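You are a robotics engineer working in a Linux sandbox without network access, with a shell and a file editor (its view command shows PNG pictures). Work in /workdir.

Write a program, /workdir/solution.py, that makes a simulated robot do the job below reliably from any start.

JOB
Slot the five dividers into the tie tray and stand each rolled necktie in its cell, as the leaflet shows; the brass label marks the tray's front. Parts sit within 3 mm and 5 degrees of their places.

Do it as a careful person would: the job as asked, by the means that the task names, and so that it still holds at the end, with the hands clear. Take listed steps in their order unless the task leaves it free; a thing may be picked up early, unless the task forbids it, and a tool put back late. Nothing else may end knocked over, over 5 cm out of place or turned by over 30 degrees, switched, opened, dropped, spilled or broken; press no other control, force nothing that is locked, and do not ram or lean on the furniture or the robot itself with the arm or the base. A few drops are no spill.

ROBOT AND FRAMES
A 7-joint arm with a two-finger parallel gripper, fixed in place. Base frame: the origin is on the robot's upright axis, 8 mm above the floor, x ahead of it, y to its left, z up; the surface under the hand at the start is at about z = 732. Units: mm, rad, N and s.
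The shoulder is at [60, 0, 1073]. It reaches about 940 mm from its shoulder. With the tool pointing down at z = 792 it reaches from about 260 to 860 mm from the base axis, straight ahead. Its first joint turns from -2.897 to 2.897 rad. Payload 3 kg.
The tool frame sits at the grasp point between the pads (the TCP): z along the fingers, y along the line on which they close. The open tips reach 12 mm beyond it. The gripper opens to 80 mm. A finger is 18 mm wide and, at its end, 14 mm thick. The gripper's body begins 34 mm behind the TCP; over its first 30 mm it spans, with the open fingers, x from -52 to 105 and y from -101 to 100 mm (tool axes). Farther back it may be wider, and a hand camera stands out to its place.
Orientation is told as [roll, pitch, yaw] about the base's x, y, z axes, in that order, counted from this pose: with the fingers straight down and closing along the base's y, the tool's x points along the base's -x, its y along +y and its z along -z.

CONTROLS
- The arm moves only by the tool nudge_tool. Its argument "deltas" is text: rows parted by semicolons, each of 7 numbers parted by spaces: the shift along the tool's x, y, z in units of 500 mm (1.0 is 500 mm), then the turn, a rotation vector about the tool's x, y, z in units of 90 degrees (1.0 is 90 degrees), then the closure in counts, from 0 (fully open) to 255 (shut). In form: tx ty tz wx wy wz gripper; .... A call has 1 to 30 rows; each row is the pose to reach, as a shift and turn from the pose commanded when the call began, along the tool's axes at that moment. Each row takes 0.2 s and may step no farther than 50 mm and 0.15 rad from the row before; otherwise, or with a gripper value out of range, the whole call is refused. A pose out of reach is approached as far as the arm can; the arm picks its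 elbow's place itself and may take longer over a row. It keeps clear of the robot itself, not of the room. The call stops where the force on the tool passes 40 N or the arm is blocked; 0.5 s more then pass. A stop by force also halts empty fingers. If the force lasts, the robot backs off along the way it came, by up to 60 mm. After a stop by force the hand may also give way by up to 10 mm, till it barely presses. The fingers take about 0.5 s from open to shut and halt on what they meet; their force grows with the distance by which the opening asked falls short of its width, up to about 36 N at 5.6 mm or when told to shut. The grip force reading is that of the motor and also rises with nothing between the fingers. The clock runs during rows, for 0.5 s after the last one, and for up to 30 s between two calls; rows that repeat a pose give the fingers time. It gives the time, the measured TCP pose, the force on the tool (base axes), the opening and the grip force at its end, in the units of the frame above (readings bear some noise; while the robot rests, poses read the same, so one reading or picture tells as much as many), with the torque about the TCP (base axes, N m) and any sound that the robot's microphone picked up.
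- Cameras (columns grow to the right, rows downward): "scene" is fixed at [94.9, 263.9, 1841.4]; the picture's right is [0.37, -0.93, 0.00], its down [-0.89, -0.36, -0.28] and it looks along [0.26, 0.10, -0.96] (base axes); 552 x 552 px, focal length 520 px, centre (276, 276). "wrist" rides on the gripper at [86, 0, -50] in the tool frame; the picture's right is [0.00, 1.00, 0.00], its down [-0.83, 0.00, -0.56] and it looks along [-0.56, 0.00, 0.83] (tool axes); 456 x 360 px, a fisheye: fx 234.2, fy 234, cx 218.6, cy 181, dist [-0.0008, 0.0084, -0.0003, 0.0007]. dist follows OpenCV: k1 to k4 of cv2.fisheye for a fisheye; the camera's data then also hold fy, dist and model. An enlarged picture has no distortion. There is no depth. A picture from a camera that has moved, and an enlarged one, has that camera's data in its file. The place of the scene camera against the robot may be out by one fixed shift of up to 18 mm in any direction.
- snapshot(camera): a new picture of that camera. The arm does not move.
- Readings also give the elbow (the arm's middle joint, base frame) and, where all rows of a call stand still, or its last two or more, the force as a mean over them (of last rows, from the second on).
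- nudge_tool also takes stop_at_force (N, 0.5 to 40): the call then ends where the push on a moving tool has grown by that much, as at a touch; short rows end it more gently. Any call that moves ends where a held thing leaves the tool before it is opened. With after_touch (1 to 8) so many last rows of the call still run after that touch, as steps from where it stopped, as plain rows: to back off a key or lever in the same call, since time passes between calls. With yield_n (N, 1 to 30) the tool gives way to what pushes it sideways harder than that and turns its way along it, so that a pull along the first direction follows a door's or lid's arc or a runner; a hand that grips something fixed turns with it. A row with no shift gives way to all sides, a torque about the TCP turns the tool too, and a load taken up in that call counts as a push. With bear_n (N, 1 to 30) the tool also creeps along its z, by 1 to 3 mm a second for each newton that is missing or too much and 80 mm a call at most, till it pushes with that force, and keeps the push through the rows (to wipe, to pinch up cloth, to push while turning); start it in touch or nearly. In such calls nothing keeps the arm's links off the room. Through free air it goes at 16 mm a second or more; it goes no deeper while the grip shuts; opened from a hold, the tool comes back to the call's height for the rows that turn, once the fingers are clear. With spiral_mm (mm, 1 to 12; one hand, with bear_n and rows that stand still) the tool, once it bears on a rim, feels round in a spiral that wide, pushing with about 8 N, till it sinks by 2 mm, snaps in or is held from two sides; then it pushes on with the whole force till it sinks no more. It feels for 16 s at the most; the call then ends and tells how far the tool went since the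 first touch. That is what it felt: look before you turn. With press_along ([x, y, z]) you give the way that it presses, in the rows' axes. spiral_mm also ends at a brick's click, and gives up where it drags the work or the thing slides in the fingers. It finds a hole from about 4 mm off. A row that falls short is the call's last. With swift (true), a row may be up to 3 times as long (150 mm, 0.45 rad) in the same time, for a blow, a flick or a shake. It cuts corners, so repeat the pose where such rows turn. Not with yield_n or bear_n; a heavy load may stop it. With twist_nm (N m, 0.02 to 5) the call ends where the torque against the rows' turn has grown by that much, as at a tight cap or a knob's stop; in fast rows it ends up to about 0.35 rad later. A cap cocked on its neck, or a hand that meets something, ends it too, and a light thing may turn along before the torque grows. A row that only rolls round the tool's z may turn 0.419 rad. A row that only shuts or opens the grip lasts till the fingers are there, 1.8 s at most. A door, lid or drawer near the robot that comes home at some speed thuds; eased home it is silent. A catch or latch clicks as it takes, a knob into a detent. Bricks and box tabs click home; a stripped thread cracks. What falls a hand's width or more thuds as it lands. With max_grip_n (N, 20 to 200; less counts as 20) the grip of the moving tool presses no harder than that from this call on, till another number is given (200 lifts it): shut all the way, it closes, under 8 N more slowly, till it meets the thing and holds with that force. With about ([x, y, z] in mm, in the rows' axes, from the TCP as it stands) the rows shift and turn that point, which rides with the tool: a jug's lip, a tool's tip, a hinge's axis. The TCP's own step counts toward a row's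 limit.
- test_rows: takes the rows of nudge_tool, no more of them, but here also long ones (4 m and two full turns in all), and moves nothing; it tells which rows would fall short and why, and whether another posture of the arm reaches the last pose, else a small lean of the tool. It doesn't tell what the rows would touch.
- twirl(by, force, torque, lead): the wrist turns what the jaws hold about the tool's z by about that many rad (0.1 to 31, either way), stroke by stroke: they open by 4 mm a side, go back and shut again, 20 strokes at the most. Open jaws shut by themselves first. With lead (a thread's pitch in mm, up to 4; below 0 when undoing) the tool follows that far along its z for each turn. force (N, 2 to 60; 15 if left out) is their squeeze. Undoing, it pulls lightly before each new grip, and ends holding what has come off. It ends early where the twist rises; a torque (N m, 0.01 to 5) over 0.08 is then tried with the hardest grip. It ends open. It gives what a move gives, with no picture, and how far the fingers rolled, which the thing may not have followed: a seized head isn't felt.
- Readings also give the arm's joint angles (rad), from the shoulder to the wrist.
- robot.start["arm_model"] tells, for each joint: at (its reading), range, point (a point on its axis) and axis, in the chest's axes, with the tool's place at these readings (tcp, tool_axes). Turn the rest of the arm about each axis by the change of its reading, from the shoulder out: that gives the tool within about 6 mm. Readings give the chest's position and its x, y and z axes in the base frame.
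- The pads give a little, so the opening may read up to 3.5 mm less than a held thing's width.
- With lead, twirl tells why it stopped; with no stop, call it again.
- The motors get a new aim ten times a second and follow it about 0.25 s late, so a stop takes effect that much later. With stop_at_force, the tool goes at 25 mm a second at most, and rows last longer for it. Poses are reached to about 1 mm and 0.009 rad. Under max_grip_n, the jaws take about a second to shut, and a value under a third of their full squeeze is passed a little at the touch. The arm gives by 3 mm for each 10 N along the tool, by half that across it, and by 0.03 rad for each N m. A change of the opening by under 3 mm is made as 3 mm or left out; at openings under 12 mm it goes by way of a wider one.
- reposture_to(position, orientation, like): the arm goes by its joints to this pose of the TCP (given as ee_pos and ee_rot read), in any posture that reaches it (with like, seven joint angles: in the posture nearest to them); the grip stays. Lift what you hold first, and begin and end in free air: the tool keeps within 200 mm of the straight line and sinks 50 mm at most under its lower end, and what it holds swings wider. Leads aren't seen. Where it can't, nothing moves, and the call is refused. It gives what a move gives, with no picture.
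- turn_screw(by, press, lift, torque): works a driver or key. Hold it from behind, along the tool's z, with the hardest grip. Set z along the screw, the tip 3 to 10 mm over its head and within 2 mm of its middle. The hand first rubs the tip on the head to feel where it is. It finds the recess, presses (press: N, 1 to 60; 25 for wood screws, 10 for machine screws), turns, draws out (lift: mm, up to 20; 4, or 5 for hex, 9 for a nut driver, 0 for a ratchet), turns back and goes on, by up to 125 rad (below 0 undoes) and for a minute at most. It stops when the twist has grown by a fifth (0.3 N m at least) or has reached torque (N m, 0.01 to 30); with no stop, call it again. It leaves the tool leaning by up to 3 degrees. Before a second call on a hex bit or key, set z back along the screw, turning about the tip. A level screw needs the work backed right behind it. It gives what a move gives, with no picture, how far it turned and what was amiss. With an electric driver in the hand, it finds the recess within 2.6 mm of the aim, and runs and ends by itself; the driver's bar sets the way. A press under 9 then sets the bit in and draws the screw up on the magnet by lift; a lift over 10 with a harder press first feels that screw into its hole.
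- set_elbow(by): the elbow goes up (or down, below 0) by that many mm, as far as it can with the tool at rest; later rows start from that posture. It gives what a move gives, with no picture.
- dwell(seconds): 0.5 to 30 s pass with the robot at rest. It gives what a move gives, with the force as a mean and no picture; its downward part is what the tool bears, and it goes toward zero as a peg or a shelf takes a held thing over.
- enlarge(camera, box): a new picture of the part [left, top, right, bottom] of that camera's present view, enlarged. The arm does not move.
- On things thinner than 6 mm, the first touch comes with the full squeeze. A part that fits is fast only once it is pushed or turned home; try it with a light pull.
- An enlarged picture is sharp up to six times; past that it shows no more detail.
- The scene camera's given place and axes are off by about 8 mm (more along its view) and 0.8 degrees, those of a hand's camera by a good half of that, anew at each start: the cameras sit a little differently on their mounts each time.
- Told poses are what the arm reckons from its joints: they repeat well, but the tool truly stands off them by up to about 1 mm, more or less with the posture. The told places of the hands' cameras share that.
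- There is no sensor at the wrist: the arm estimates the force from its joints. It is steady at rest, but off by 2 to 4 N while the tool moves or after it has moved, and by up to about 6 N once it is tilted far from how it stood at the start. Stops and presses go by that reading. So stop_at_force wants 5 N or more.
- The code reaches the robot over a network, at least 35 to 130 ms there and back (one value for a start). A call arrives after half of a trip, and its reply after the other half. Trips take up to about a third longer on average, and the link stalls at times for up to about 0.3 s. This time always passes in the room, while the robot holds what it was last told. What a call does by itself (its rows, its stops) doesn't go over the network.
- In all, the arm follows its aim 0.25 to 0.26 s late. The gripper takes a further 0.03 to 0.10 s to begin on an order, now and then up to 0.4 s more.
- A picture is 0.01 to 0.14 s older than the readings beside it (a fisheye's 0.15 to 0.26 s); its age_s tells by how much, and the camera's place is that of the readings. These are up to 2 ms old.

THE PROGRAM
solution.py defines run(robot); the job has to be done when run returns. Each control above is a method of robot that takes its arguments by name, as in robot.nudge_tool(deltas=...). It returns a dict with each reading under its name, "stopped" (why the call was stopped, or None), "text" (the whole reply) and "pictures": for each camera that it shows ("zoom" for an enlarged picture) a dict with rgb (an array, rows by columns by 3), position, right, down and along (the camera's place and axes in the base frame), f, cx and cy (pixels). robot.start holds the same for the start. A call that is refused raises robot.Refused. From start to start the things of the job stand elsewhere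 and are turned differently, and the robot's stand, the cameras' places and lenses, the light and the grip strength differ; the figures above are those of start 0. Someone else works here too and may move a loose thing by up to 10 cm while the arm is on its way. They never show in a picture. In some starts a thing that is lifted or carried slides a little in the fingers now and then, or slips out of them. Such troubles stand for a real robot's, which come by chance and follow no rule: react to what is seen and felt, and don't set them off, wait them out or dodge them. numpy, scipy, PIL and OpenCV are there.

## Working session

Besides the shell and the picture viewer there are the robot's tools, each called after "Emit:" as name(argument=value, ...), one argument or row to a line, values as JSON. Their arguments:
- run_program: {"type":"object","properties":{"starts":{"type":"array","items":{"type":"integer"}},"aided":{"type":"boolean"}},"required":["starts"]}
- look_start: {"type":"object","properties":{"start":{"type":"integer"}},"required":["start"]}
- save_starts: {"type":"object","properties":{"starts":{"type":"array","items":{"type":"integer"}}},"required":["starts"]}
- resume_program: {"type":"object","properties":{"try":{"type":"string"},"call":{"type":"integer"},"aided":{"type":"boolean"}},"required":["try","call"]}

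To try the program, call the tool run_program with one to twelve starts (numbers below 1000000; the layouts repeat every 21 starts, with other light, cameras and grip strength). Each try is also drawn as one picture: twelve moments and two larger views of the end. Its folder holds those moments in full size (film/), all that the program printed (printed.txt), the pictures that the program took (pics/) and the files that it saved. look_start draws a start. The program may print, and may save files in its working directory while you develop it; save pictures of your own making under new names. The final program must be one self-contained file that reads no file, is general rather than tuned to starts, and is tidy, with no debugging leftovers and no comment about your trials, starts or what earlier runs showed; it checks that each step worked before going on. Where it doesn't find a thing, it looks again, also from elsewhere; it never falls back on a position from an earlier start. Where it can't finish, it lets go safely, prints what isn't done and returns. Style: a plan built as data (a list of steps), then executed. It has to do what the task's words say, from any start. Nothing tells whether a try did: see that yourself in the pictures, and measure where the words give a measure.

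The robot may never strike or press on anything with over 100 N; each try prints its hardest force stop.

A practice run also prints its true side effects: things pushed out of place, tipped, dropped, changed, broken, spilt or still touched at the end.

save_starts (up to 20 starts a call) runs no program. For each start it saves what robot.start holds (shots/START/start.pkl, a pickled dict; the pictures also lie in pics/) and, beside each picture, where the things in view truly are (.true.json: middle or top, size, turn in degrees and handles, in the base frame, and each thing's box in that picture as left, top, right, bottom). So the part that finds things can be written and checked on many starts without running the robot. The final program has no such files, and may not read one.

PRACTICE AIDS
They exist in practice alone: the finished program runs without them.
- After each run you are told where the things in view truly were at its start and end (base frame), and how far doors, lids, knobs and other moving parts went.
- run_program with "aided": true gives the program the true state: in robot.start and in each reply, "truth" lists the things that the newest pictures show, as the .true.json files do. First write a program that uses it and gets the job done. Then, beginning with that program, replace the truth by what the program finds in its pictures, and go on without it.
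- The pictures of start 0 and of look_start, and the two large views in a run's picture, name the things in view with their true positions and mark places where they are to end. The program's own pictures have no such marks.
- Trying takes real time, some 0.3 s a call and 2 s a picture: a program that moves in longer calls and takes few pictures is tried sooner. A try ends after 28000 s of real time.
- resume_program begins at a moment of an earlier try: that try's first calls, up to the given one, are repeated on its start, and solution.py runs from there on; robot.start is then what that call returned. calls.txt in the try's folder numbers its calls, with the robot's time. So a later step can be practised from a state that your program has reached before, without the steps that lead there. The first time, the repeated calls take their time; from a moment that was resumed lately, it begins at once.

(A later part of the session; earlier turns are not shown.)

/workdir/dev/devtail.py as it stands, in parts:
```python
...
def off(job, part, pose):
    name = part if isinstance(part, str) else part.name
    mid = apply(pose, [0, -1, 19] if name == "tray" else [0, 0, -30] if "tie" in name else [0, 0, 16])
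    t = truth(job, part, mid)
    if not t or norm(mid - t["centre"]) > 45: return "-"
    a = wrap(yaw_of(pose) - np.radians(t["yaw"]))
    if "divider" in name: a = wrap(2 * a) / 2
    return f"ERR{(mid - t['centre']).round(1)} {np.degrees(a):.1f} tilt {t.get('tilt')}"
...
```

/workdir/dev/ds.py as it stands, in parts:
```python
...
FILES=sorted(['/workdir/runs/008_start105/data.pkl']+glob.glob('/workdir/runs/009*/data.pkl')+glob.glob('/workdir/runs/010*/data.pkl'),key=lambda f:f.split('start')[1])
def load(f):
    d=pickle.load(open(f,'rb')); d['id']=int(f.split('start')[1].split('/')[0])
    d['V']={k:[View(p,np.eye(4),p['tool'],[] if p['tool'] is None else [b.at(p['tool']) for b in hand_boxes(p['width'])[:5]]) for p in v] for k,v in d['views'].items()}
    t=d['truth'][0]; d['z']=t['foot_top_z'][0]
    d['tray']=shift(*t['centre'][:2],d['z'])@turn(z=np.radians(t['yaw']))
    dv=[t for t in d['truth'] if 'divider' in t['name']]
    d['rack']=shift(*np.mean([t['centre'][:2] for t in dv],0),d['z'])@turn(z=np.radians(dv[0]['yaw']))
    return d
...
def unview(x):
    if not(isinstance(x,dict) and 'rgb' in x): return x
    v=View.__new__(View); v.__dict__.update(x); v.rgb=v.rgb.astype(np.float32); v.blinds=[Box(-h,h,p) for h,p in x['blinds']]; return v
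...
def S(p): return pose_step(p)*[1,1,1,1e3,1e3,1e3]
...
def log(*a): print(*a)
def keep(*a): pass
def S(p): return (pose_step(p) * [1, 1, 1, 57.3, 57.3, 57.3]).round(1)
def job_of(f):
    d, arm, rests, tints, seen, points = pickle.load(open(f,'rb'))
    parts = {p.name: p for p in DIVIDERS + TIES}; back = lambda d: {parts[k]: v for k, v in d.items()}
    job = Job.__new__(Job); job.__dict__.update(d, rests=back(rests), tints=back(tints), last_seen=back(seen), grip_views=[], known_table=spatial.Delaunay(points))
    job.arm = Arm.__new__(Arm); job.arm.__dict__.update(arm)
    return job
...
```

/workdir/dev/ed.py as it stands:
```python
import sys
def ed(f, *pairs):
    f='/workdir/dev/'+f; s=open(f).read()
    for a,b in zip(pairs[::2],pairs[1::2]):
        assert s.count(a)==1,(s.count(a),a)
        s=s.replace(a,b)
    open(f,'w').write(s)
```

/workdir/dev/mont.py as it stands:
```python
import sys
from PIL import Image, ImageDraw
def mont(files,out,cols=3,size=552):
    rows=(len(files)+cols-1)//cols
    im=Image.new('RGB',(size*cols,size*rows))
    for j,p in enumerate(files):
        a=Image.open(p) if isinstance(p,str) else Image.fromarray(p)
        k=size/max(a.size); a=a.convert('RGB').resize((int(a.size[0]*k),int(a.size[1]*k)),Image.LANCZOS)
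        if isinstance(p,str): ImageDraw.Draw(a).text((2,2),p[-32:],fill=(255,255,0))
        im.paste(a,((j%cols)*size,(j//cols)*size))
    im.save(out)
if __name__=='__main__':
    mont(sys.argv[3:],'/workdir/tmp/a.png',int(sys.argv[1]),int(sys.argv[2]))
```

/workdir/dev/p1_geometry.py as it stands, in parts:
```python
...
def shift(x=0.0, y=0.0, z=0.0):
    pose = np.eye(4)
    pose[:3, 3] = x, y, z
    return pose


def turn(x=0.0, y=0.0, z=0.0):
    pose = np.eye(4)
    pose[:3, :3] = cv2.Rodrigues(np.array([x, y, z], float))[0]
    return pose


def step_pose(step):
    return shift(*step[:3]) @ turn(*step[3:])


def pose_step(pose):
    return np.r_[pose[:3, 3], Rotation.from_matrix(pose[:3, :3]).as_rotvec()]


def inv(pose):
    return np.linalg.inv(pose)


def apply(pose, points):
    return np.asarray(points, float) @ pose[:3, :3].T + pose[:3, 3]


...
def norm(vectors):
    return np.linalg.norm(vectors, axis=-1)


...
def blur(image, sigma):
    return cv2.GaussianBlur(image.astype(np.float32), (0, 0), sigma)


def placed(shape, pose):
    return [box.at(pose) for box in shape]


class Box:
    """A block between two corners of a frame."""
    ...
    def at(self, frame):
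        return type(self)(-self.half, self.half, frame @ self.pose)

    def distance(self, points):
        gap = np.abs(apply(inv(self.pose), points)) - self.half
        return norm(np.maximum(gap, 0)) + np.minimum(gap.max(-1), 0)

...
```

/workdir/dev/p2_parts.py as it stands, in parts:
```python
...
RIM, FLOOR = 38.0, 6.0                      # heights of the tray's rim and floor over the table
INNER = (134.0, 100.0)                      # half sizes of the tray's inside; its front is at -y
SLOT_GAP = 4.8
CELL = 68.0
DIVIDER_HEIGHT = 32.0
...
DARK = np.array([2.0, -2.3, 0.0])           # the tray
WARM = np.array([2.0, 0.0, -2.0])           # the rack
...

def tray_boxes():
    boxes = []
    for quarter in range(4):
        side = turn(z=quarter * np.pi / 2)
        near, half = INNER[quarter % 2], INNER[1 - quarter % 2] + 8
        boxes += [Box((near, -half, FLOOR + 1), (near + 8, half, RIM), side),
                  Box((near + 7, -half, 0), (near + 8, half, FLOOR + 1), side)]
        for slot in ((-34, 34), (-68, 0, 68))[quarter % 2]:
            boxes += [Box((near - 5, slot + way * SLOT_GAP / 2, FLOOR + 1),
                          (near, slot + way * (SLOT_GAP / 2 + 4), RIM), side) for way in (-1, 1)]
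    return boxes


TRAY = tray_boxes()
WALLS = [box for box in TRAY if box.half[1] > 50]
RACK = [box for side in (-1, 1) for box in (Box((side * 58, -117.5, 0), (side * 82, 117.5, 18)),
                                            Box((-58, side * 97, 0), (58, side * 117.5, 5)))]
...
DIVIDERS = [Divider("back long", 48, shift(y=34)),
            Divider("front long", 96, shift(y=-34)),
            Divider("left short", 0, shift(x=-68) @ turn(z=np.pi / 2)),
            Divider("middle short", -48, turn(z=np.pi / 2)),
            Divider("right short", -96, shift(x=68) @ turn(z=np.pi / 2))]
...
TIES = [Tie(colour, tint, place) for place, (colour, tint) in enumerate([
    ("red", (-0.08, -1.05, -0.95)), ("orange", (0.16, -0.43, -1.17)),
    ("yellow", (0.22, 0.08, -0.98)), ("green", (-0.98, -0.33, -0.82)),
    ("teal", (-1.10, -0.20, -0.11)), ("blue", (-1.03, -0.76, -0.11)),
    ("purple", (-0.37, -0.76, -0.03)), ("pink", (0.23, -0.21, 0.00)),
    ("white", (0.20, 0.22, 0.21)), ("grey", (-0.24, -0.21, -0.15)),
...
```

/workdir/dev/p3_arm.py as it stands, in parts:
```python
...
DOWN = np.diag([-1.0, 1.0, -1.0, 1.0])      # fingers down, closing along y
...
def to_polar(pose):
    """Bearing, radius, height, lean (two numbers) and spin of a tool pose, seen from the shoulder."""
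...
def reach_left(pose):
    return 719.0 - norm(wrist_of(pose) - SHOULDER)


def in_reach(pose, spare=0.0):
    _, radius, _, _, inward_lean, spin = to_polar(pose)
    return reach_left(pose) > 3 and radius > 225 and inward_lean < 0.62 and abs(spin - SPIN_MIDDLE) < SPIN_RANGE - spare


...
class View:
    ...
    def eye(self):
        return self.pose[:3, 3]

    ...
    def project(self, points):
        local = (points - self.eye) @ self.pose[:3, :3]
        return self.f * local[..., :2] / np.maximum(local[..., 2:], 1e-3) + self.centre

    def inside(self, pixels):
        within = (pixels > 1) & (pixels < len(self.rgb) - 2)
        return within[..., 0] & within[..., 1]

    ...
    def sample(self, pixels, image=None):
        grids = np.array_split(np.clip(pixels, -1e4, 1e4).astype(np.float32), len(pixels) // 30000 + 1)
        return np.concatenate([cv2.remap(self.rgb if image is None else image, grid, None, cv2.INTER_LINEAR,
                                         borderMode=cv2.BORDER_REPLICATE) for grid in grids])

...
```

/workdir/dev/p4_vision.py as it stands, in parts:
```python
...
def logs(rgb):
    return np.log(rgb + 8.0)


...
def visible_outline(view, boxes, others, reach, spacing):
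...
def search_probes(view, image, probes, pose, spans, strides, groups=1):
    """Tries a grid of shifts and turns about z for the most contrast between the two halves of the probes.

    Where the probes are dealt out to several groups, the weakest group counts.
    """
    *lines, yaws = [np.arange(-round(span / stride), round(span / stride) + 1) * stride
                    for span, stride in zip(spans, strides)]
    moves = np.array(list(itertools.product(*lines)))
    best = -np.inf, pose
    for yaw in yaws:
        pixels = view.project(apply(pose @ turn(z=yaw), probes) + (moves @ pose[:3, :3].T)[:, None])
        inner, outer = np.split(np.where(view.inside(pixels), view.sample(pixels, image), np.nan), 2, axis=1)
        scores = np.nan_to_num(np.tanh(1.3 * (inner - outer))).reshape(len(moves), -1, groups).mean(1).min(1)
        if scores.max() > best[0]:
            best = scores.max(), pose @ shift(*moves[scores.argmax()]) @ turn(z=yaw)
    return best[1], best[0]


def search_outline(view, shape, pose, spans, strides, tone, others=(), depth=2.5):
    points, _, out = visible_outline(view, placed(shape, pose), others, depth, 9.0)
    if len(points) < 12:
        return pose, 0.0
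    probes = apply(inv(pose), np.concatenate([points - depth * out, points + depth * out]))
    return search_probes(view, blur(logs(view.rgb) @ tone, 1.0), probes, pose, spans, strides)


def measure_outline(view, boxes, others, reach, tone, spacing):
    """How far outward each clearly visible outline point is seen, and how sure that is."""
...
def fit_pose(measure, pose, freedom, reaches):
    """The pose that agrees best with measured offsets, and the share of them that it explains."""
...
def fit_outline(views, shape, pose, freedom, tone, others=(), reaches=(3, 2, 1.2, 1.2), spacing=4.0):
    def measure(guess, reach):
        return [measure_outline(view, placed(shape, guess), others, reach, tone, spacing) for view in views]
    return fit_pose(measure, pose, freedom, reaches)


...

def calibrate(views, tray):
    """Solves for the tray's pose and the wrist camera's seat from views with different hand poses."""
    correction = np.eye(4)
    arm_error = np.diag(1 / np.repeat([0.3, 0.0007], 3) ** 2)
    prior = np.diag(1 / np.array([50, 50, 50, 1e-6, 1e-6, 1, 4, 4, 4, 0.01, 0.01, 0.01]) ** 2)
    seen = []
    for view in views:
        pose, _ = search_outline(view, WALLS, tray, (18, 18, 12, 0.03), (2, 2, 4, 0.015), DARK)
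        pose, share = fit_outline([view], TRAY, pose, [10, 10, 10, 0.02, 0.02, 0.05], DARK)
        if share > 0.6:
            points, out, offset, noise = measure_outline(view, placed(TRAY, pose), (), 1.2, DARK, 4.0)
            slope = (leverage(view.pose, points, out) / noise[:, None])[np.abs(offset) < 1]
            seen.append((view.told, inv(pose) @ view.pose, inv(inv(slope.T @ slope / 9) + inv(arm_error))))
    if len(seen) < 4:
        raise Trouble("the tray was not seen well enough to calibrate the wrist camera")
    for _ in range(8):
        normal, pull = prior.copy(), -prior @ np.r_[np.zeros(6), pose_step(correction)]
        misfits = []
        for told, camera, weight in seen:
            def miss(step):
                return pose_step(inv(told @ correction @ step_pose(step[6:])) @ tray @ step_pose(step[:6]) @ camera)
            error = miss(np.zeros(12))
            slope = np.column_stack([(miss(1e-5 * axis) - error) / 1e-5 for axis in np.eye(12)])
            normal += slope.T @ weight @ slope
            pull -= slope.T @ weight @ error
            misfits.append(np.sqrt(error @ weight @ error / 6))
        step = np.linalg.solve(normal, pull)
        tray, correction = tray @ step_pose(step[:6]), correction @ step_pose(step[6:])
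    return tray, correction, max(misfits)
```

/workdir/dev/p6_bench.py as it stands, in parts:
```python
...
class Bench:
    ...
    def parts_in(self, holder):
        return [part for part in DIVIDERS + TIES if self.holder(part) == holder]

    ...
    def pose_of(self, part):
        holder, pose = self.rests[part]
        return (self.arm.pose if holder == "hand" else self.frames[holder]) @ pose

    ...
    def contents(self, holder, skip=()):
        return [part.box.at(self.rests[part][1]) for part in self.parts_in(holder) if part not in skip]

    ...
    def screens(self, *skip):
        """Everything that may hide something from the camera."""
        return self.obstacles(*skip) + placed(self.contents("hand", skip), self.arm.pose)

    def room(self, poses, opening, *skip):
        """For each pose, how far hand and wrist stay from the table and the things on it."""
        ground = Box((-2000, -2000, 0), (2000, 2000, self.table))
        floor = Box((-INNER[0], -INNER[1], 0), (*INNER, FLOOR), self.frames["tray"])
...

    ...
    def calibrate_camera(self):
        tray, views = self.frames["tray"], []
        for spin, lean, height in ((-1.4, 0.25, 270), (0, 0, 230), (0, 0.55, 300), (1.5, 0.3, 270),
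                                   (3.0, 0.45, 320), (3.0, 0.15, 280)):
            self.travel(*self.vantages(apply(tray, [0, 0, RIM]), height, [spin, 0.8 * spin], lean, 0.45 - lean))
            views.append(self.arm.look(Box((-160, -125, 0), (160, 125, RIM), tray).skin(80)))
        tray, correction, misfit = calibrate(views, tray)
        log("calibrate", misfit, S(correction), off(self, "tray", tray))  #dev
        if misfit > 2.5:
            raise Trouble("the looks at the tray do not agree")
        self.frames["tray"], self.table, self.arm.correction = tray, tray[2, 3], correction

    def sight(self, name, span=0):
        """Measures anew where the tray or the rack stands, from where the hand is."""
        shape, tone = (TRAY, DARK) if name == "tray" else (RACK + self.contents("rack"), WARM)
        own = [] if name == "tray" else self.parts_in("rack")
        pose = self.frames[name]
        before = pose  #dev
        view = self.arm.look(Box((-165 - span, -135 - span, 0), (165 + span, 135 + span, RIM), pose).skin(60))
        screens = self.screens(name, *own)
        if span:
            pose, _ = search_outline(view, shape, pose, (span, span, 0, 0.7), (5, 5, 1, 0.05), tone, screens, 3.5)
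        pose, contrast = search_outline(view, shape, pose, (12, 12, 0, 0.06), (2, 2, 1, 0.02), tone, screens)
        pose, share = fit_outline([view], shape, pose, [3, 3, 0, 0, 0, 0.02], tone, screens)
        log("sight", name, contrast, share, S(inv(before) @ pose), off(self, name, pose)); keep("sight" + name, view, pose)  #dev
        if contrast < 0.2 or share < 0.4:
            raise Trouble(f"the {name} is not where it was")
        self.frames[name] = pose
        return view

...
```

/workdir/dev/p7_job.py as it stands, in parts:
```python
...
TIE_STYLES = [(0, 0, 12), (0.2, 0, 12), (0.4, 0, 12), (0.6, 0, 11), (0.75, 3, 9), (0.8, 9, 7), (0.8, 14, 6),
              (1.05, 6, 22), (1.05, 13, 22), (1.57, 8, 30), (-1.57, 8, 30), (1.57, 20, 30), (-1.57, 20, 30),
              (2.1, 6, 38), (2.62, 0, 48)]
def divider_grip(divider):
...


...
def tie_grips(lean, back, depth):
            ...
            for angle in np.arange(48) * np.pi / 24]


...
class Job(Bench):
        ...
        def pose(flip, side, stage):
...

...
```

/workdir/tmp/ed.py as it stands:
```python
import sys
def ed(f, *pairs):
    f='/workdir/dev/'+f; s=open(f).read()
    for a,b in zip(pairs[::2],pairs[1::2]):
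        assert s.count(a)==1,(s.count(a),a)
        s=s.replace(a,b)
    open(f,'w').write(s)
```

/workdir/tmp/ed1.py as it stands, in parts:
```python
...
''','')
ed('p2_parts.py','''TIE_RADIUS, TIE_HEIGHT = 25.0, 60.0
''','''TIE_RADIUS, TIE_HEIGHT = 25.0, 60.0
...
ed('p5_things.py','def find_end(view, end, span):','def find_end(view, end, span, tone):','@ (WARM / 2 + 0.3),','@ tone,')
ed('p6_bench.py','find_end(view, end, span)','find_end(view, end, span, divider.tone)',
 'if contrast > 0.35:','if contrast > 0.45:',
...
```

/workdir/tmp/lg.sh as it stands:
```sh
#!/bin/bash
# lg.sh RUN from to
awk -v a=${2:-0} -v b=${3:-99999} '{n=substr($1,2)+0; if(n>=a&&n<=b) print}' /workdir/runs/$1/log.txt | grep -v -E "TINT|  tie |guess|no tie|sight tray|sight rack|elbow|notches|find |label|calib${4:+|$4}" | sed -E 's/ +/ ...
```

View /workdir/tmp/a.png

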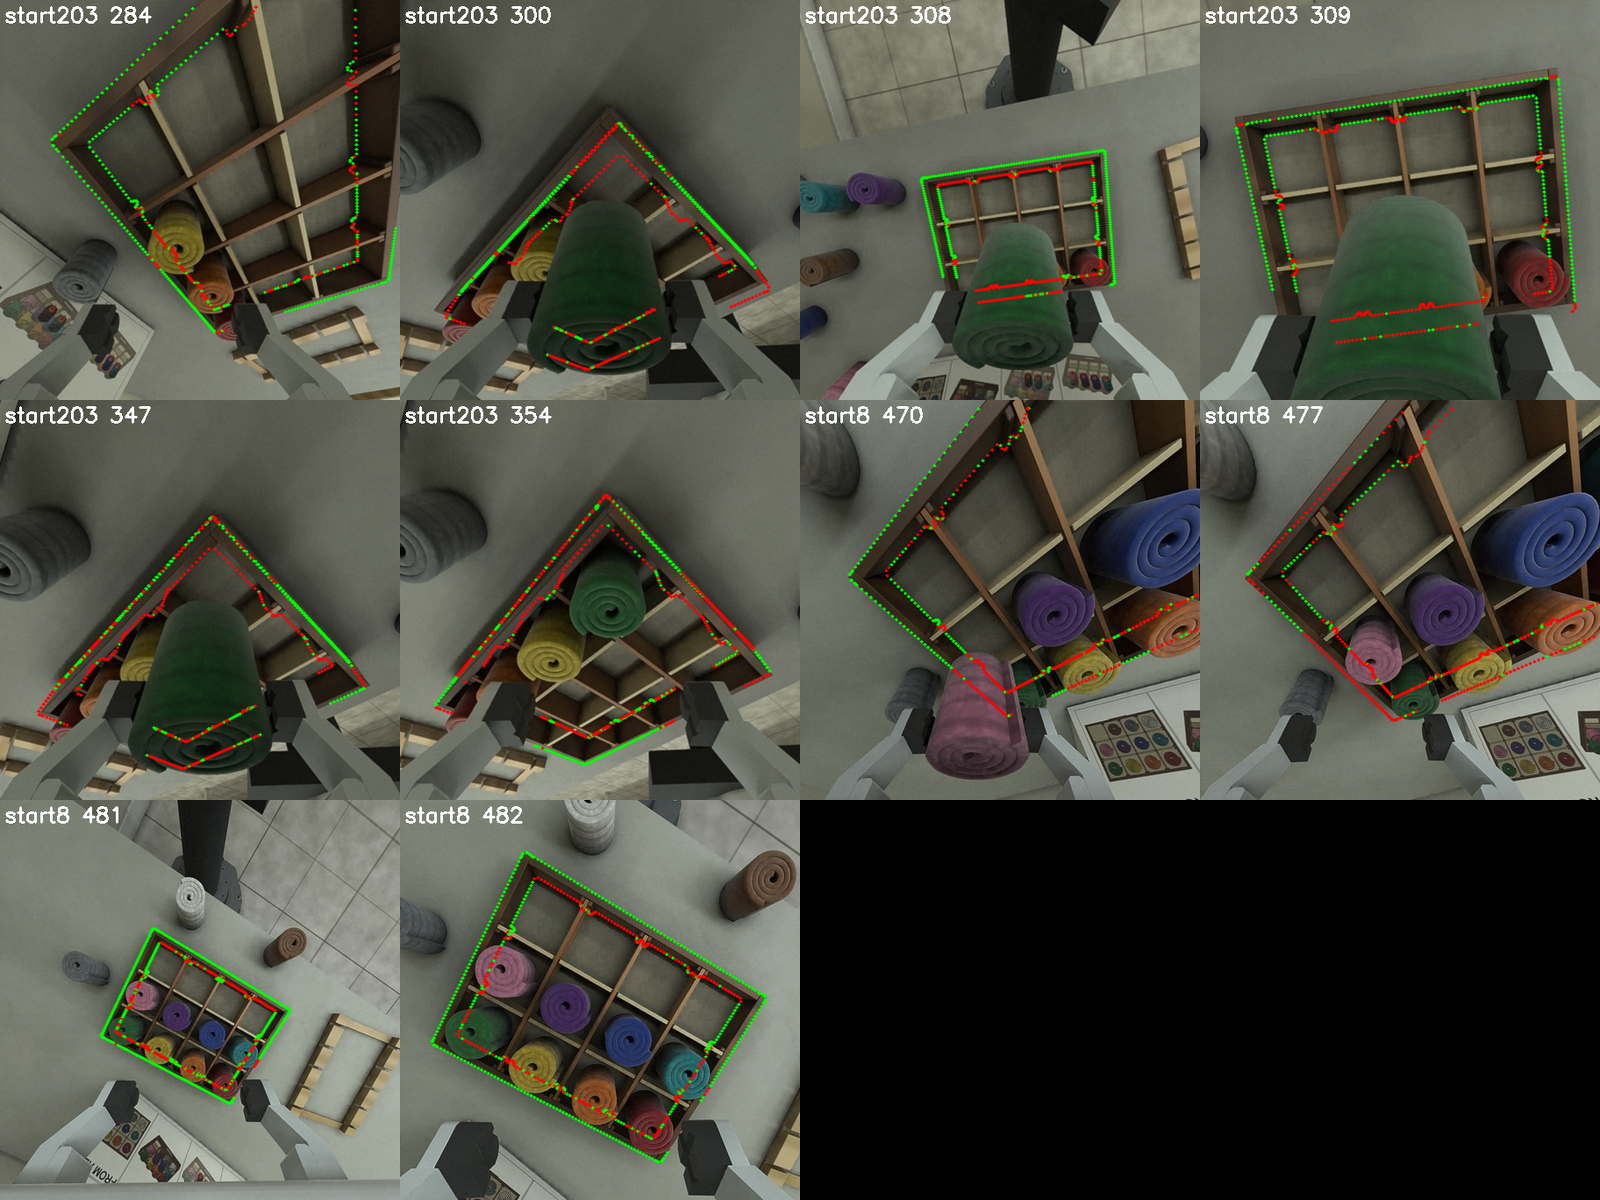

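```bash
cd /workdir && cat > tmp/mkset.py <<'E'
exec(open('/workdir/dev/ds.py').read())
import re
def records(r):
    L=open(r+'/log.txt').read().split('\n')
    K={k[1]['call']:k for k in pickle.load(open(r+'/data.pkl','rb')) if k[0]=='sighttray'}
    done=[];cur=None;held=None; out=[]
    names={p.name:p for p in DIVIDERS+TIES}
    for l in L:
        m=re.match(r'\[(\d+)\] == (?:slot in|stand) the (.*?(?:divider|tie))',l)
        if '==' in l:
            if cur and cur not in done: done.append(cur)
            cur=names[m[2]] if m else None
        m=re.match(r'\[(\d+)\] sight tray (\S+) (\S+) \[(.*?)\] ERR\[(.*?)\] (\S+)',l)
        if m and int(m[1]) in K:
            k=K[int(m[1])]; v=unview(k[1]); err=np.array(m[5].split(),float); a=float(m[6])
            a=(a+90)%180-90
            true=shift(*-err[:2])@k[2]@turn(z=-np.radians(a))
            width=norm(v.blinds[0].pose[:3,3]-v.blinds[1].pose[:3,3])-15
            inn=list(done); screens=[]
            if cur in DIVIDERS:
                if width<6: screens.append(cur.box.at(v.tool@inv(divider_grip(cur))))
                elif 14<width<18: inn.append(cur)
                elif 29<width<34: continue
            if cur in TIES:
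                if 45<width<53: screens.append(cur.box.at(v.tool@inv(shift(z=-12)@DOWN)))
                elif 58<width<63.5: inn.append(cur)
            out.append(dict(run=r[5:],call=v.call,view=v,true=true,found=k[2],step=np.array(m[4].split(),float),dividers=[p for p in inn if p in DIVIDERS],ties=[p for p in inn if p in TIES],screens=screens,c=float(m[2]),s=float(m[3]),held=cur if screens else None))
    return out
E
cat > tmp/t22.py <<'E'
exec(open('/workdir/tmp/mkset.py').read())
def lid(box): return Box((*-box.half[:2], box.half[2]-0.1), box.half, box.pose)
TOPS=[lid(b) for b in TRAY if b.half[2]>10]
def search_u(view, shape, pose, spans, strides, others, depth):
    points, _, out = visible_outline(view, placed(shape, pose), others, depth, 9.0)
    if len(points)<12: return pose,0
    probes = apply(inv(pose), np.concatenate([points - depth * out, points + depth * out]))
    *lines, yaws = [np.arange(-round(span / stride), round(span / stride) + 1) * stride for span, stride in zip(spans, strides)]
    moves = np.array(list(itertools.product(*lines))); best = -np.inf, pose
    for yaw in yaws:
        pixels = view.project(apply(pose @ turn(z=yaw), probes) + (moves @ pose[:3, :3].T)[:, None])
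        inner, outer = np.split(np.where(view.inside(pixels)[...,None], view.sample(pixels, view.soft), np.nan), 2, axis=1)
        scores = np.nan_to_num(np.tanh(3 * norm(inner - outer))).mean(1)
        if scores.max() > best[0]: best = scores.max(), pose @ shift(*moves[scores.argmax()]) @ turn(z=yaw)
    return best[1], best[0]
def old(d,p):
    sc=d['screens']+[x.box.at(p@x.in_tray) for x in d['dividers']+d['ties']]
    p,c=search_outline(d['view'],TRAY,p,(12,12,0,.06),(2,2,1,.02),DARK,sc)
    p,s=fit_outline([d['view']],TRAY,p,[3,3,0,0,0,.02],DARK,sc); return p,c,s
def tops(d,p):
    sc=d['screens']+[x.box.at(p@x.in_tray) for x in d['ties']]
    shape=TOPS+[lid(x.box.at(x.in_tray)) for x in d['dividers']]
    p,c=search_u(d['view'],shape,p,(12,12,0,.06),(1.5,1.5,1,.015),sc,1.5)
    p,s=fit_outline([d['view']],shape,p,[3,3,0,0,0,.02],None,sc,reaches=(1.8,1.2,1.2)); return p,c,s
def both(d,p):
    p,c,s=tops(d,p)
    sc=d['screens']+[x.box.at(p@x.in_tray) for x in d['dividers']+d['ties']]
    p,s=fit_outline([d['view']],TRAY,p,[1,1,0,0,0,.01],DARK,sc,reaches=(1.2,1.2)); return p,c,s
if __name__=='__main__':
  rng=np.random.default_rng(0); R=[]
  for r in sorted(glob.glob('runs/024_*')):
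    D=records(r)[:70]
    bias=np.median([pose_step(inv(d['true'])@d['found']) for d in D],0); bias[5]=0
    for d in D:
        t=d['true']@step_pose(bias); p=t@step_pose(rng.uniform(-1,1,6)*[5,5,0,0,0,.02])
        row=[]
        for f in (old,tops):
            t0=time.time(); q,c,s=f(d,p); e=S(inv(t)@q); row.append([norm(e[:2]),abs(e[5]),c,s,time.time()-t0])
        R.append(row)
        if max(x[0] for x in row)>2 or max(x[1] for x in row)>1: print(d['run'],d['call'],len(d['dividers']),len(d['ties']),*[np.array(x[:4]) for x in row])
  R=np.array(R); print(len(R)); print(np.percentile(R,[1,50,99],axis=0).transpose(1,2,0))
E
time python3 tmp/t22.py
```

```text
024_start14 72 0 0 [2.3  0.2  0.65 0.75] [0.36 0.2  0.92 0.96]
024_start14 445 5 6 [7.1  0.2  0.5  0.78] [0.2  0.2  0.94 0.9 ]
024_start14 452 5 7 [7.2  0.1  0.51 0.84] [0.14 0.1  0.93 0.86]
024_start19 344 5 6 [1.75 1.6  0.4  0.42] [0.42 0.   0.91 0.94]
024_start19 358 5 5 [7.21 0.   0.42 0.79] [0.2  0.   0.88 0.92]
024_start203 300 5 3 [14.92  0.3   0.26  0.6 ] [1.12 0.3  0.78 0.79]
024_start203 308 5 3 [6.7  0.3  0.33 0.85] [0.73 0.4  0.87 0.91]
024_start203 354 5 4 [14.28  0.4   0.28  0.56] [1.02 0.4  0.87 0.89]
024_start203 566 5 4 [9.89 4.   0.36 0.4 ] [0.36 0.3  0.91 0.9 ]
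024_start203 627 5 6 [6.7  0.2  0.45 0.76] [0.41 0.2  0.91 0.87]
024_start203 760 5 6 [6.9  0.2  0.43 0.81] [0.2  0.2  0.91 0.85]
024_start203 891 5 6 [7.   0.2  0.45 0.81] [0.1  0.2  0.92 0.84]
024_start203 913 5 6 [7.11 0.3  0.42 0.84] [0.1  0.3  0.91 0.88]
024_start203 921 5 6 [7.12 0.1  0.35 0.89] [0.5  0.1  0.88 0.97]
024_start203 922 5 6 [7.01 0.3  0.39 0.85] [0.45 0.4  0.93 1.  ]
024_start203 969 5 6 [7.1  0.2  0.45 0.78] [0.1  0.2  0.93 0.85]
024_start203 976 5 7 [7.2  0.3  0.43 0.83] [0.14 0.3  0.93 0.91]
024_start203 1001 5 7 [7.3  0.3  0.31 0.73] [0.2  0.3  0.89 0.92]
024_start203 1002 5 7 [7.1  0.3  0.35 0.69] [0.32 0.3  0.93 0.99]
024_start203 1043 5 7 [6.9  0.3  0.41 0.73] [0.42 0.3  0.89 0.9 ]
024_start203 1079 5 8 [4.07 1.7  0.41 0.52] [1.3  0.1  0.82 0.91]
024_start203 1101 5 9 [7.6  0.2  0.32 0.74] [0.32 0.2  0.89 0.94]
024_start203 1102 5 9 [7.5  0.3  0.38 0.76] [0.14 0.3  0.93 1.  ]
024_start4 395 5 7 [4.2  1.2  0.36 0.49] [0.14 0.5  0.88 0.88]
024_start4 396 5 7 [4.12 1.2  0.41 0.39] [0.2  0.5  0.92 1.  ]
024_start7 394 5 1 [5.3  0.2  0.54 0.76] [0.54 0.2  0.9  0.98]
024_start7 436 5 2 [6.9  0.2  0.51 0.83] [0.54 0.2  0.89 0.9 ]
024_start7 648 5 9 [4.72 0.4  0.48 0.63] [0.2  0.2  0.79 0.89]
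024_start7 655 5 10 [3.14 1.6  0.48 0.5 ] [0.2  0.4  0.78 0.88]
024_start7 671 5 10 [10.18  0.1   0.45  0.62] [0.4  0.2  0.92 0.9 ]
024_start7 683 5 10 [11.9   3.1   0.44  0.38] [0.41 0.3  0.92 0.92]
024_start7 690 5 11 [12.5   3.    0.45  0.39] [0.41 0.2  0.91 0.87]
024_start7 739 5 11 [5.02 0.4  0.54 0.75] [0.54 0.2  0.92 1.  ]
024_start7 781 5 11 [7.5  0.3  0.56 0.73] [0.5  0.2  0.94 1.  ]
024_start7 788 5 11 [7.1  0.3  0.57 0.71] [0.64 0.2  0.94 0.96]
024_start8 481 5 7 [4.39 1.6  0.34 0.51] [0.22 0.1  0.92 0.82]
369
[[[ 0.    0.42 10.73]
  [ 0.    0.2   1.63]
  [ 0.32  0.51  0.69]
  [ 0.41  0.85  0.96]
  [ 0.07  0.09  0.11]]

 [[ 0.    0.42  1.31]
  [ 0.    0.2   0.63]
  [ 0.8   0.92  0.97]
  [ 0.8   0.95  1.  ]
  [ 0.07  0.13  0.2 ]]]
real	1m22.577s
user	1m23.793s
sys	0m1.218s
```

```bash
cd /workdir && cat > tmp/t23.py <<'E'
__name__='x'
exec(open('/workdir/tmp/t22.py').read())
rng=np.random.default_rng(0); A=[]
for r in sorted(glob.glob('runs/024_*')):
    D=[d for d in records(r) if d['held'] in DIVIDERS]
    E=np.array([[S(inv(d['true'])@f(d,d['true']@step_pose(rng.uniform(-1,1,6)*[3,3,0,0,0,.01]))[0])[[0,1,5]] for f in (old,tops,both)] for d in D])
    print(r[5:],len(D),*[f"| {E[:,i].mean(0)} {E[:,i].std(0)}" for i in range(2)],'diff',(E[:,1]-E[:,0]).mean(0),(E[:,1]-E[:,0]).std(0)); A.append(E)
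A=np.concatenate(A); print(np.sqrt((A**2).mean(0)))
E
python3 tmp/t23.py
cat > tmp/t24.py <<'E'
__name__='x'
exec(open('/workdir/tmp/t22.py').read())
import inspect
src=open('dev/p4_vision.py').read(); src=src[src.index('def calibrate'):]
a=src.index('        pose, _ = search_outline'); b=src.index('            slope = (leverage')
new='''        pose, _ = search_outline(view, WALLS, tray, (18, 18, 12, 0.03), (2, 2, 4, 0.015), DARK)
        pose, _ = search_u(view, TOPS, pose, (8, 8, 12, 0.03), (2, 2, 3, 0.015), (), 2)
        def measure(guess, reach): return [measure_outline(view, placed(shape, guess), (), reach, tone, 4.0) for shape, tone in MODE]
        pose, share = fit_pose(measure, pose, [10, 10, 10, 0.02, 0.02, 0.05], (3,2,1.2,1.2))
        SH.append(share)
        if share > 0.6:
            points, out, offset, noise = (np.concatenate(p) for p in zip(*measure(pose,1.2)))
'''
exec((src[:a]+new+src[b:]).replace('def calibrate','def cal2'))
R=[]
for f in FILES[::1]:
    d=load(f); row=[]
    for MODE in (None,[(TOPS,None)],[(TOPS,None),(TRAY,DARK)]):
        SH=[1]
        t,c,m=(cal2 if MODE else calibrate)(d['V']['tray'],d['tray'])
        row.append(np.r_[m,apply(t,[0,-1,0])-d['tray'][:3,3],min(SH)])
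    R.append(row)
R=np.array(R); print(len(R)); print(R.mean(0)); print(R.std(0)); print(R.max(0)); print(R.min(0))
E
python3 tmp/t24.py
```

```text
024_start14 9 | [-1.08  0.28 -0.1 ] [0.7  0.45 0.16] | [-0.7   0.24 -0.11] [0.49 0.25 0.1 ] diff [ 0.38 -0.03 -0.01] [0.82 0.32 0.12]
024_start19 5 | [-0.4  0.5  0.1] [0.37 0.7  0.31] | [-0.52  0.5   0.12] [0.3  0.6  0.33] diff [-0.12 -0.    0.02] [0.13 0.14 0.04]
024_start203 5 | [-0.8   0.7   0.16] [0.41 0.36 0.16] | [-0.9   0.82  0.16] [0.37 0.37 0.17] diff [-0.1   0.12 -0.  ] [0.06 0.17 0.06]
024_start224 5 | [-0.74 -0.32  0.22] [0.17 0.61 0.27] | [-0.86 -0.08  0.22] [0.21 0.61 0.32] diff [-0.12  0.24  0.  ] [0.07 0.16 0.06]
024_start4 5 | [-0.96  0.06 -0.1 ] [0.45 0.3  0.39] | [-0.9   0.2  -0.14] [0.3  0.39 0.32] diff [ 0.06  0.14 -0.04] [0.52 0.15 0.08]
024_start7 5 | [-0.02 -0.08 -0.2 ] [0.25 0.19 0.14] | [-0.12 -0.22 -0.18] [0.25 0.37 0.12] diff [-0.1  -0.14  0.02] [0.06 0.22 0.04]
024_start8 5 | [-0.84 -0.14 -0.02] [0.43 0.35 0.28] | [-0.98 -0.02 -0.04] [0.44 0.43 0.26] diff [-0.14  0.12 -0.02] [0.15 0.17 0.04]
024_start9 5 | [-0.6   0.26 -0.06] [0.66 0.51 0.3 ] | [-0.38 -0.04 -0.06] [0.39 0.34 0.3 ] diff [ 0.22 -0.3   0.  ] [0.56 0.31 0.06]
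[[0.93 0.58 0.29]
 [0.81 0.55 0.28]
 [0.76 0.55 0.29]]
21
[[ 0.81  0.07  0.13 -0.7   1.  ]
 [ 0.7  -0.17  0.11 -0.13  0.92]
 [ 0.7  -0.02  0.11 -0.48  0.89]]
[[0.26 0.51 0.55 0.59 0.  ]
 [0.23 0.49 0.55 0.47 0.02]
 [0.26 0.47 0.52 0.48 0.02]]
[[1.35 0.89 1.44 0.17 1.  ]
 [1.3  0.65 1.32 0.68 0.96]
 [1.29 0.77 1.3  0.41 0.92]]
[[ 0.34 -1.13 -0.95 -2.35  1.  ]
 [ 0.4  -1.3  -0.93 -1.36  0.87]
 [ 0.34 -1.15 -0.87 -1.71  0.83]]
```

```bash
cd /workdir && cat > tmp/ed2.py <<'E'
import sys; sys.path.insert(0,'/workdir/dev')
from ed import ed
import os; os.chdir('/workdir/dev')
s=open('p2_parts.py').read()
a=s.index('def tray_boxes'); b=s.index('RACK = ')
s=s[:a].rstrip('\n')+'''

SIDES = [turn(z=quarter * np.pi / 2) @ shift(INNER[quarter % 2]) for quarter in range(4)]
WALLS = [Box((0, -half, 0), (8, half, RIM), side) for side, half in zip(SIDES, [108, 142] * 2)]
RIBS = [Box((-5, slot + way * 2.4, FLOOR), (0, slot + way * 6.4, RIM), side)
        for side, slots in zip(SIDES, [(-34, 34), (-68, 0, 68)] * 2) for slot in slots for way in (-1, 1)]
'''+s[b:]
s=s.replace('SLOT_GAP = 4.8\n','')
open('p2_parts.py','w').write(s)
ed('p1_geometry.py','''    def distance(self, points):
        gap = np.abs(apply''','''    def top(self):
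        return Box((*-self.half[:2], self.half[2] - 0.1), self.half, self.pose)

    def distance(self, points):
        gap = np.abs(apply''')
ed('p4_vision.py','''    Where the probes are dealt out to several groups, the weakest group counts.
''','''    In a colour image any difference counts. Of probes that are dealt out to several groups, the weakest group counts.
''','''        inner, outer = np.split(np.where(view.inside(pixels), view.sample(pixels, image), np.nan), 2, axis=1)
        scores = np.nan_to_num(np.tanh(1.3 * (inner - outer))).reshape(len(moves), -1, groups).mean(1).min(1)
''','''        contrast = np.subtract(*np.split(view.sample(pixels, image), 2, axis=1))
        contrast = np.tanh(1.3 * contrast if image.ndim == 2 else 3 * norm(contrast))
        contrast *= np.logical_and(*np.split(view.inside(pixels), 2, axis=1))
        scores = contrast.reshape(len(moves), -1, groups).mean(1).min(1)
''','def search_outline(view, shape, pose, spans, strides, tone, others=(), depth=2.5):\n',
'def search_outline(view, shape, pose, spans, strides, tone, others=()):\n    depth = 0.75 + 0.55 * strides[0]\n',
'''    return search_probes(view, blur(logs(view.rgb) @ tone, 1.0), probes, pose, spans, strides)''',
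'''    return search_probes(view, view.soft if tone is None else view.soft @ np.float32(tone), probes, pose, spans, strides)''',
'''    seen = []
    for view in views:
        pose, _ = search_outline(view, WALLS, tray, (18, 18, 12, 0.03), (2, 2, 4, 0.015), DARK)
        pose, share = fit_outline([view], TRAY, pose, [10, 10, 10, 0.02, 0.02, 0.05], DARK)
        if share > 0.6:
            points, out, offset, noise = measure_outline(view, placed(TRAY, pose), (), 1.2, DARK, 4.0)
''','''    seen, rim = [], [box.top() for box in WALLS + RIBS]
    for view in views:
        pose, _ = search_outline(view, rim, tray, (18, 18, 12, 0.03), (2, 2, 3, 0.015), None)
        pose, share = fit_outline([view], rim, pose, [10, 10, 10, 0.02, 0.02, 0.05], None)
        if share > 0.75:
            points, out, offset, noise = measure_outline(view, placed(rim, pose), (), 1.2, None, 4.0)
''')
ed('p6_bench.py','''        shape, tone = (TRAY, DARK) if name == "tray" else (RACK + self.contents("rack"), WARM)
        own = [] if name == "tray" else self.parts_in("rack")
        pose = self.frames[name]
''','''        pose, dividers = self.frames[name], self.contents(name, TIES)
''','''        screens = self.screens(name, *own)
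        if span:
            pose, _ = search_outline(view, shape, pose, (span, span, 0, 0.7), (5, 5, 1, 0.05), tone, screens, 3.5)
        pose, contrast = search_outline(view, shape, pose, (12, 12, 0, 0.06), (2, 2, 1, 0.02), tone, screens)
        pose, share = fit_outline([view], shape, pose, [3, 3, 0, 0, 0, 0.02], tone, screens)
''','''        screens = self.screens(name, *set(self.parts_in(name)) - set(TIES))
        shape, tone = ([box.top() for box in WALLS + RIBS + dividers], None) if name == "tray" else (RACK + dividers, WARM)
        if span:
            pose, _ = search_outline(view, shape, pose, (span, span, 0, 0.7), (4, 4, 1, 0.04), tone, screens)
        pose, contrast = search_outline(view, shape, pose, (12, 12, 0, 0.06), (1.5, 1.5, 1, 0.015), tone, screens)
        pose, share = fit_outline([view], shape, pose, [3, 3, 0, 0, 0, 0.02], tone, screens, (1.8, 1.2, 1.2))
''','''        tray, correction, misfit = calibrate(views, tray)
''','''        keep("cal", tray, *views)  #dev
        tray, correction, misfit = calibrate(views, tray)
''')
E
python3 tmp/ed2.py; cat > tmp/t25.py <<'E'
exec(open('/workdir/tmp/mkset.py').read())
def tops(d,p,span=0,mode=0):
    v=d['view']
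    sc=d['screens']+[x.box.at(p@x.in_tray) for x in d['ties']]
    shape=[b.top() for b in WALLS+RIBS+[x.box.at(x.in_tray) for x in d['dividers']]]
    if span:
        if mode==0: p,_=search_outline(v,shape,p,(span,span,0,.7),(4,4,1,.04),None,sc)
        else: p,_=search_outline(v,WALLS,p,(span,span,0,.7),(5,5,1,.05),DARK,sc)
        sc=d['screens']+[x.box.at(p@x.in_tray) for x in d['ties']]
    p,c=search_outline(v,shape,p,(12,12,0,.06),(1.5,1.5,1,.015),None,sc)
    p,s=fit_outline([v],shape,p,[3,3,0,0,0,.02],None,sc,reaches=(1.8,1.2,1.2)); return p,c,s
if __name__=='__main__':
  rng=np.random.default_rng(0); G=[];B=[];C=[];F=[]
  for r in sorted(glob.glob('runs/024_*')):
    D=records(r)[:60]
    for d in D[::2]:
        G.append(tops(d,d['true'])[1:])
        a=rng.uniform(0,6.3); m=rng.uniform(22,100)
        B.append(tops(d,d['true']@shift(m*np.cos(a),m*np.sin(a)))[1:])
        a=rng.integers(4)*np.pi/2
        C.append(tops(d,d['true']@shift(68*np.cos(a),68*np.sin(a)))[1:])
    for d in [d for d in D if d['view'].eye[2]-d['true'][2,3]>320][:6:2]:
        a=rng.uniform(0,6.3); m=rng.uniform(22,100); row=[]
        for mode in (0,1):
            t0=time.time(); q,c,s=tops(d,d['true']@shift(m*np.cos(a),m*np.sin(a))@turn(z=0.13),110,mode); row+=[norm(S(inv(d['true'])@q)[:2]),s,time.time()-t0]
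        F.append(row)
  for X in G,B,C: print(np.percentile(X,[0,2,50,80,90,98,100],axis=0).T)
  print(np.array(F))
E
python3 tmp/t25.py
cat > tmp/t24.py <<'E'
exec(open('/workdir/dev/ds.py').read())
R=[]
for f in FILES:
    d=load(f); t0=time.time(); t,c,m=calibrate(d['V']['tray'],d['tray']@shift(3,-3,4)); R.append(np.r_[m,apply(t,[0,-1,0])-d['tray'][:3,3],time.time()-t0])
R=np.array(R); print(len(R)); print(R.mean(0)); print(R.std(0)); print(R.max(0)); print(R.min(0))
E
python3 tmp/t24.py
```

```text
[[0.79 0.83 0.93 0.95 0.96 0.97 0.99]
 [0.77 0.8  0.95 0.98 0.99 1.   1.  ]]
[[0.21 0.3  0.54 0.63 0.68 0.8  0.89]
 [0.15 0.22 0.44 0.61 0.67 0.76 0.86]]
[[0.3  0.39 0.71 0.81 0.84 0.88 0.92]
 [0.23 0.34 0.65 0.77 0.82 0.89 0.95]]
[[1.4  0.88 4.79 1.4  0.87 1.04]
 [1.02 0.91 1.92 1.02 0.91 0.6 ]
 [1.03 0.92 4.36 0.94 0.92 0.82]
 [1.06 0.93 3.91 1.06 0.93 0.82]
 [1.4  0.87 6.33 1.4  0.87 1.32]
 [1.5  0.85 6.65 1.5  0.85 1.29]
 [1.2  0.87 6.39 1.2  0.87 1.29]
 [0.71 0.9  4.1  0.71 0.88 0.9 ]
 [0.9  0.92 4.59 0.9  0.91 0.98]
 [0.82 0.88 3.27 0.71 0.89 0.72]
 [0.5  0.81 5.84 0.5  0.81 1.01]
 [0.54 0.82 4.49 0.54 0.82 0.91]
 [0.2  0.79 2.58 0.2  0.79 0.58]
 [1.04 0.84 3.5  1.04 0.82 0.77]]
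21
[ 0.79 -0.17  0.11 -0.11  3.72]
[0.51 0.49 0.55 0.48 0.17]
[2.82 0.65 1.32 0.66 4.1 ]
[ 0.4  -1.3  -0.93 -1.36  3.37]
```

```bash
cd /workdir && cat > tmp/t26.py <<'E'
exec(open('/workdir/dev/ds.py').read())
rim=[box.top() for box in WALLS + RIBS]
for f in FILES:
    d=load(f); tray=d['tray']@shift(3,-3,4)
    for i,view in enumerate(d['V']['tray']):
        p0, c = search_outline(view, rim, tray, (18, 18, 12, 0.03), (2, 2, 3, 0.015), None)
        pose, share = fit_outline([view], rim, p0, [10, 10, 10, 0.02, 0.02, 0.05], None)
        if share<0.89: print(d['id'],i,S(inv(tray)@p0),c,S(inv(tray)@pose),share)
E
python3 tmp/t26.py
```

```text
105 2 [ -0.   10.  -12.    0.    0.    0.9] 0.6271875 [ -1.9   8.9 -16.3  -1.1  -0.8   0.6] 0.7
105 4 [ -0.   0. -12.   0.   0.   0.] 0.63724434 [ -3.5   1.9 -17.1  -1.1  -0.1   0.4] 0.8233333333333334
```

```bash
cd /workdir && cat > tmp/ed3.py <<'E'
import sys; sys.path.insert(0,'/workdir/dev')
from ed import ed
import os; os.chdir('/workdir/dev')
ed('p4_vision.py','(18, 18, 12, 0.03), (2, 2, 3, 0.015)','(18, 18, 21, 0.03), (2, 2, 3, 0.015)',
'''            normal += slope.T @ weight @ slope
            pull -= slope.T @ weight @ error
            misfits.append(np.sqrt(error @ weight @ error / 6))
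''','''            normal += slope.T @ weight @ slope
            pull -= slope.T @ weight @ error
            misfits.append(np.sqrt(error @ weight @ error / 6))
''')
ed('p6_bench.py','''        before = pose  #dev
''','','''        pose, contrast = search_outline(view, shape, pose, (12, 12, 0, 0.06), (1.5, 1.5, 1, 0.015), tone, screens)
        pose, share = fit_outline([view], shape, pose, [3, 3, 0, 0, 0, 0.02], tone, screens, (1.8, 1.2, 1.2))
        log("sight", name, contrast, share, S(inv(before) @ pose), off(self, name, pose)); keep("sight" + name, view, pose)  #dev
        if contrast < 0.2 or share < 0.4:
''','''        pose, contrast = search_outline(view, shape, pose, (12, 12, 0, 0.06), (1.5, 1.5, 1, 0.015), tone, screens)
        pose, share = fit_outline([view], shape, pose, [3, 3, 0, 0, 0, 0.02], tone, screens, (1.8, 1.2, 1.2))
        log("sight", name, contrast, share, S(inv(self.frames[name]) @ pose), off(self, name, pose)); keep("sight" + name, view, pose)  #dev
        if contrast < 0.2 or share < (0.72 if name == "tray" else 0.4) or norm((pose - self.frames[name])[:3, 3]) > 8 + 2 * span:
''')
E
python3 tmp/ed3.py; cat runs/02[034]*/log.txt runs/018*/log.txt | grep "sight rack" | python3 -c "
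import sys,re,numpy as np
A=np.array([[float(x) for x in re.sub(r'[\[\]]',' ',l).split()[3:11]] for l in sys.stdin]); np.set_printoptions(precision=2,suppress=True)
print(len(A)); print(np.percentile(A[:,[0,1,2,3,7]],[0,2,10,50,90,98,100],axis=0).T)"
ls runs/024_start4/state*; cat > tmp/t27.py <<'E'
exec(open('/workdir/dev/ds.py').read())
j=job_of(sorted(glob.glob('runs/024_start4/state*'))[0]); tie=TIES[7]
here=j.pose_of(tie); print(S(here),S(j.frames['leaflet']),S(inv(j.frames['leaflet'])@here))
for st in TIE_STYLES:
    g=tie_grips(*st); H=[here@x for x in g]
    rl=np.array([reach_left(h) for h in H]); ok=[h for h in H if in_reach(h,.15) and h[2,2]<-.3]
    print(st,rl.max().round(1),len(ok),j.room(ok,64,tie,*j.parts_in('table')).round(0) if ok else '', to_polar(H[rl.argmax()])[3:])
E
python3 tmp/t27.py;  tmp/lg.sh 024_start7 230 400 "slid\?" | cut -c1-150 | head -40
```

```text
233
[[ 0.44  0.47  0.57  0.69  0.78  0.82  0.85]
 [ 0.4   0.57  0.64  0.76  0.84  0.87  0.91]
 [-3.2  -1.8  -1.    0.    0.88  2.14  2.7 ]
 [-2.3  -1.9  -1.3   0.    0.9   1.68  5.2 ]
 [-0.8  -0.5  -0.2   0.    0.2   0.44  3.  ]]
runs/024_start4/state370.pkl
runs/024_start4/state392.pkl
runs/024_start4/state410.pkl
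runs/024_start4/state428.pkl
runs/024_start4/state446.pkl
[830.9 441.3 792.4  -0.   -0.  174. ] [641.8 657.3 732.4   0.    0.  -43.5] [ 285.8  -26.4   60.     0.     0.  -142.5]
(0, 0, 12) -85.9 0  [ 0.   -0.    2.52]
(0.2, 0, 12) -49.5 0  [ 0.01 -0.2   3.17]
(0.4, 0, 12) -20.3 0  [ 0.01 -0.4   3.17]
(0.6, 0, 11) -0.3 0  [ 0.02 -0.6   3.17]
(0.75, 3, 9) 10.9 5 [-13. -12. -13. -13. -12.] [ 0.02 -0.75  3.17]
(0.8, 9, 7) 18.3 6 [-10. -13. -13. -13. -13.  -8.] [ 0.02 -0.8   3.17]
(0.8, 14, 6) 23.4 6 [-13. -13. -13. -13. -12.  -3.] [ 0.02 -0.8   3.17]
(1.05, 6, 22) 10.7 6 [-13. -13. -13. -25. -45. -53.] [-0.38 -0.98  2.78]
(1.05, 13, 22) 16.9 6 [-13. -13. -13. -24. -45. -52.] [-0.38 -0.98  2.77]
(1.57, 8, 30) 10.2 0  [-0.36 -1.53  2.91]
(-1.57, 8, 30) 10.2 0  [-0.36 -1.53 -0.23]
(1.57, 20, 30) 21.4 0  [ 0.26 -1.55  3.31]
(-1.57, 20, 30) 21.4 0  [ 0.26 -1.55  0.16]
(2.1, 6, 38) -26.1 0  [ 0.06 -2.1   3.17]
(2.62, 0, 48) -128.4 0  [ 0.08 -2.62  3.17]
[244] stray red tie 4 0.62 [779.6 365.6 798.9 17.9 8.8 0. ] ERR[-5.9 5.7 1.7] -100.6 tilt 0
[257] stray red tie 4 0.62 [779.7 364.9 800.9 18.7 7.6 0. ] ERR[-5.2 5.5 3.8] -100.8 tilt 0
[278] style (0.2, 0, 12) 1
[278] style (0.2, 0, 12) 1
[282] style (0.2, 0, 12) 1
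[286] TROUBLE the red tie is not between the fingers
[304] stray red tie 4 0.67 [832.8 308.3 798.9 4.9 -1.2 0. ] ERR[-1.6 1.8 0.1] -105.1 tilt 0
[317] stray red tie 4 0.64 [834.5 307.9 799.7 6.1 2.3 0. ] ERR[-1.7 2.1 0.9] -104.9 tilt 0
[339] style (0.2, 0, 12) 1
[339] style (0.2, 0, 12) 1
[343] style (0.2, 0, 12) 1
[348] held red tie 49.5 ERR[ 0.6 -0.2 -1.3] -0.6 tilt 0
[351] park 0.2 [ 0.42 718.36 786.8 -0.07 -0.19 2.8 ] 16.2
[354] !! nudge_tool [715.8, 294.4, 786.9] [0.7, 0.2, 1.2] stopped in row 21: the force on the tool changed by as much as was ask 
[356] style (0, 0, 12) 2
[356] style (0, 0, 12) 2
[362] style (0, 0, 12) 2
[369] held red tie 49.9 ERR[-0.6 0.5 -1.3] 2.7 tilt 0
[381] SEAT [ 0.7 0.1 0. 0. -0. -0.9] True
[381] == stand the orange tie in its cell
[381] style (0, 0, 12) 2
[381] style (0, 0, 12) 2
[385] style (0, 0, 12) 2
[390] held orange tie 49.1 ERR[-0.5 0.5 -1.3] 2.0 tilt 0
```

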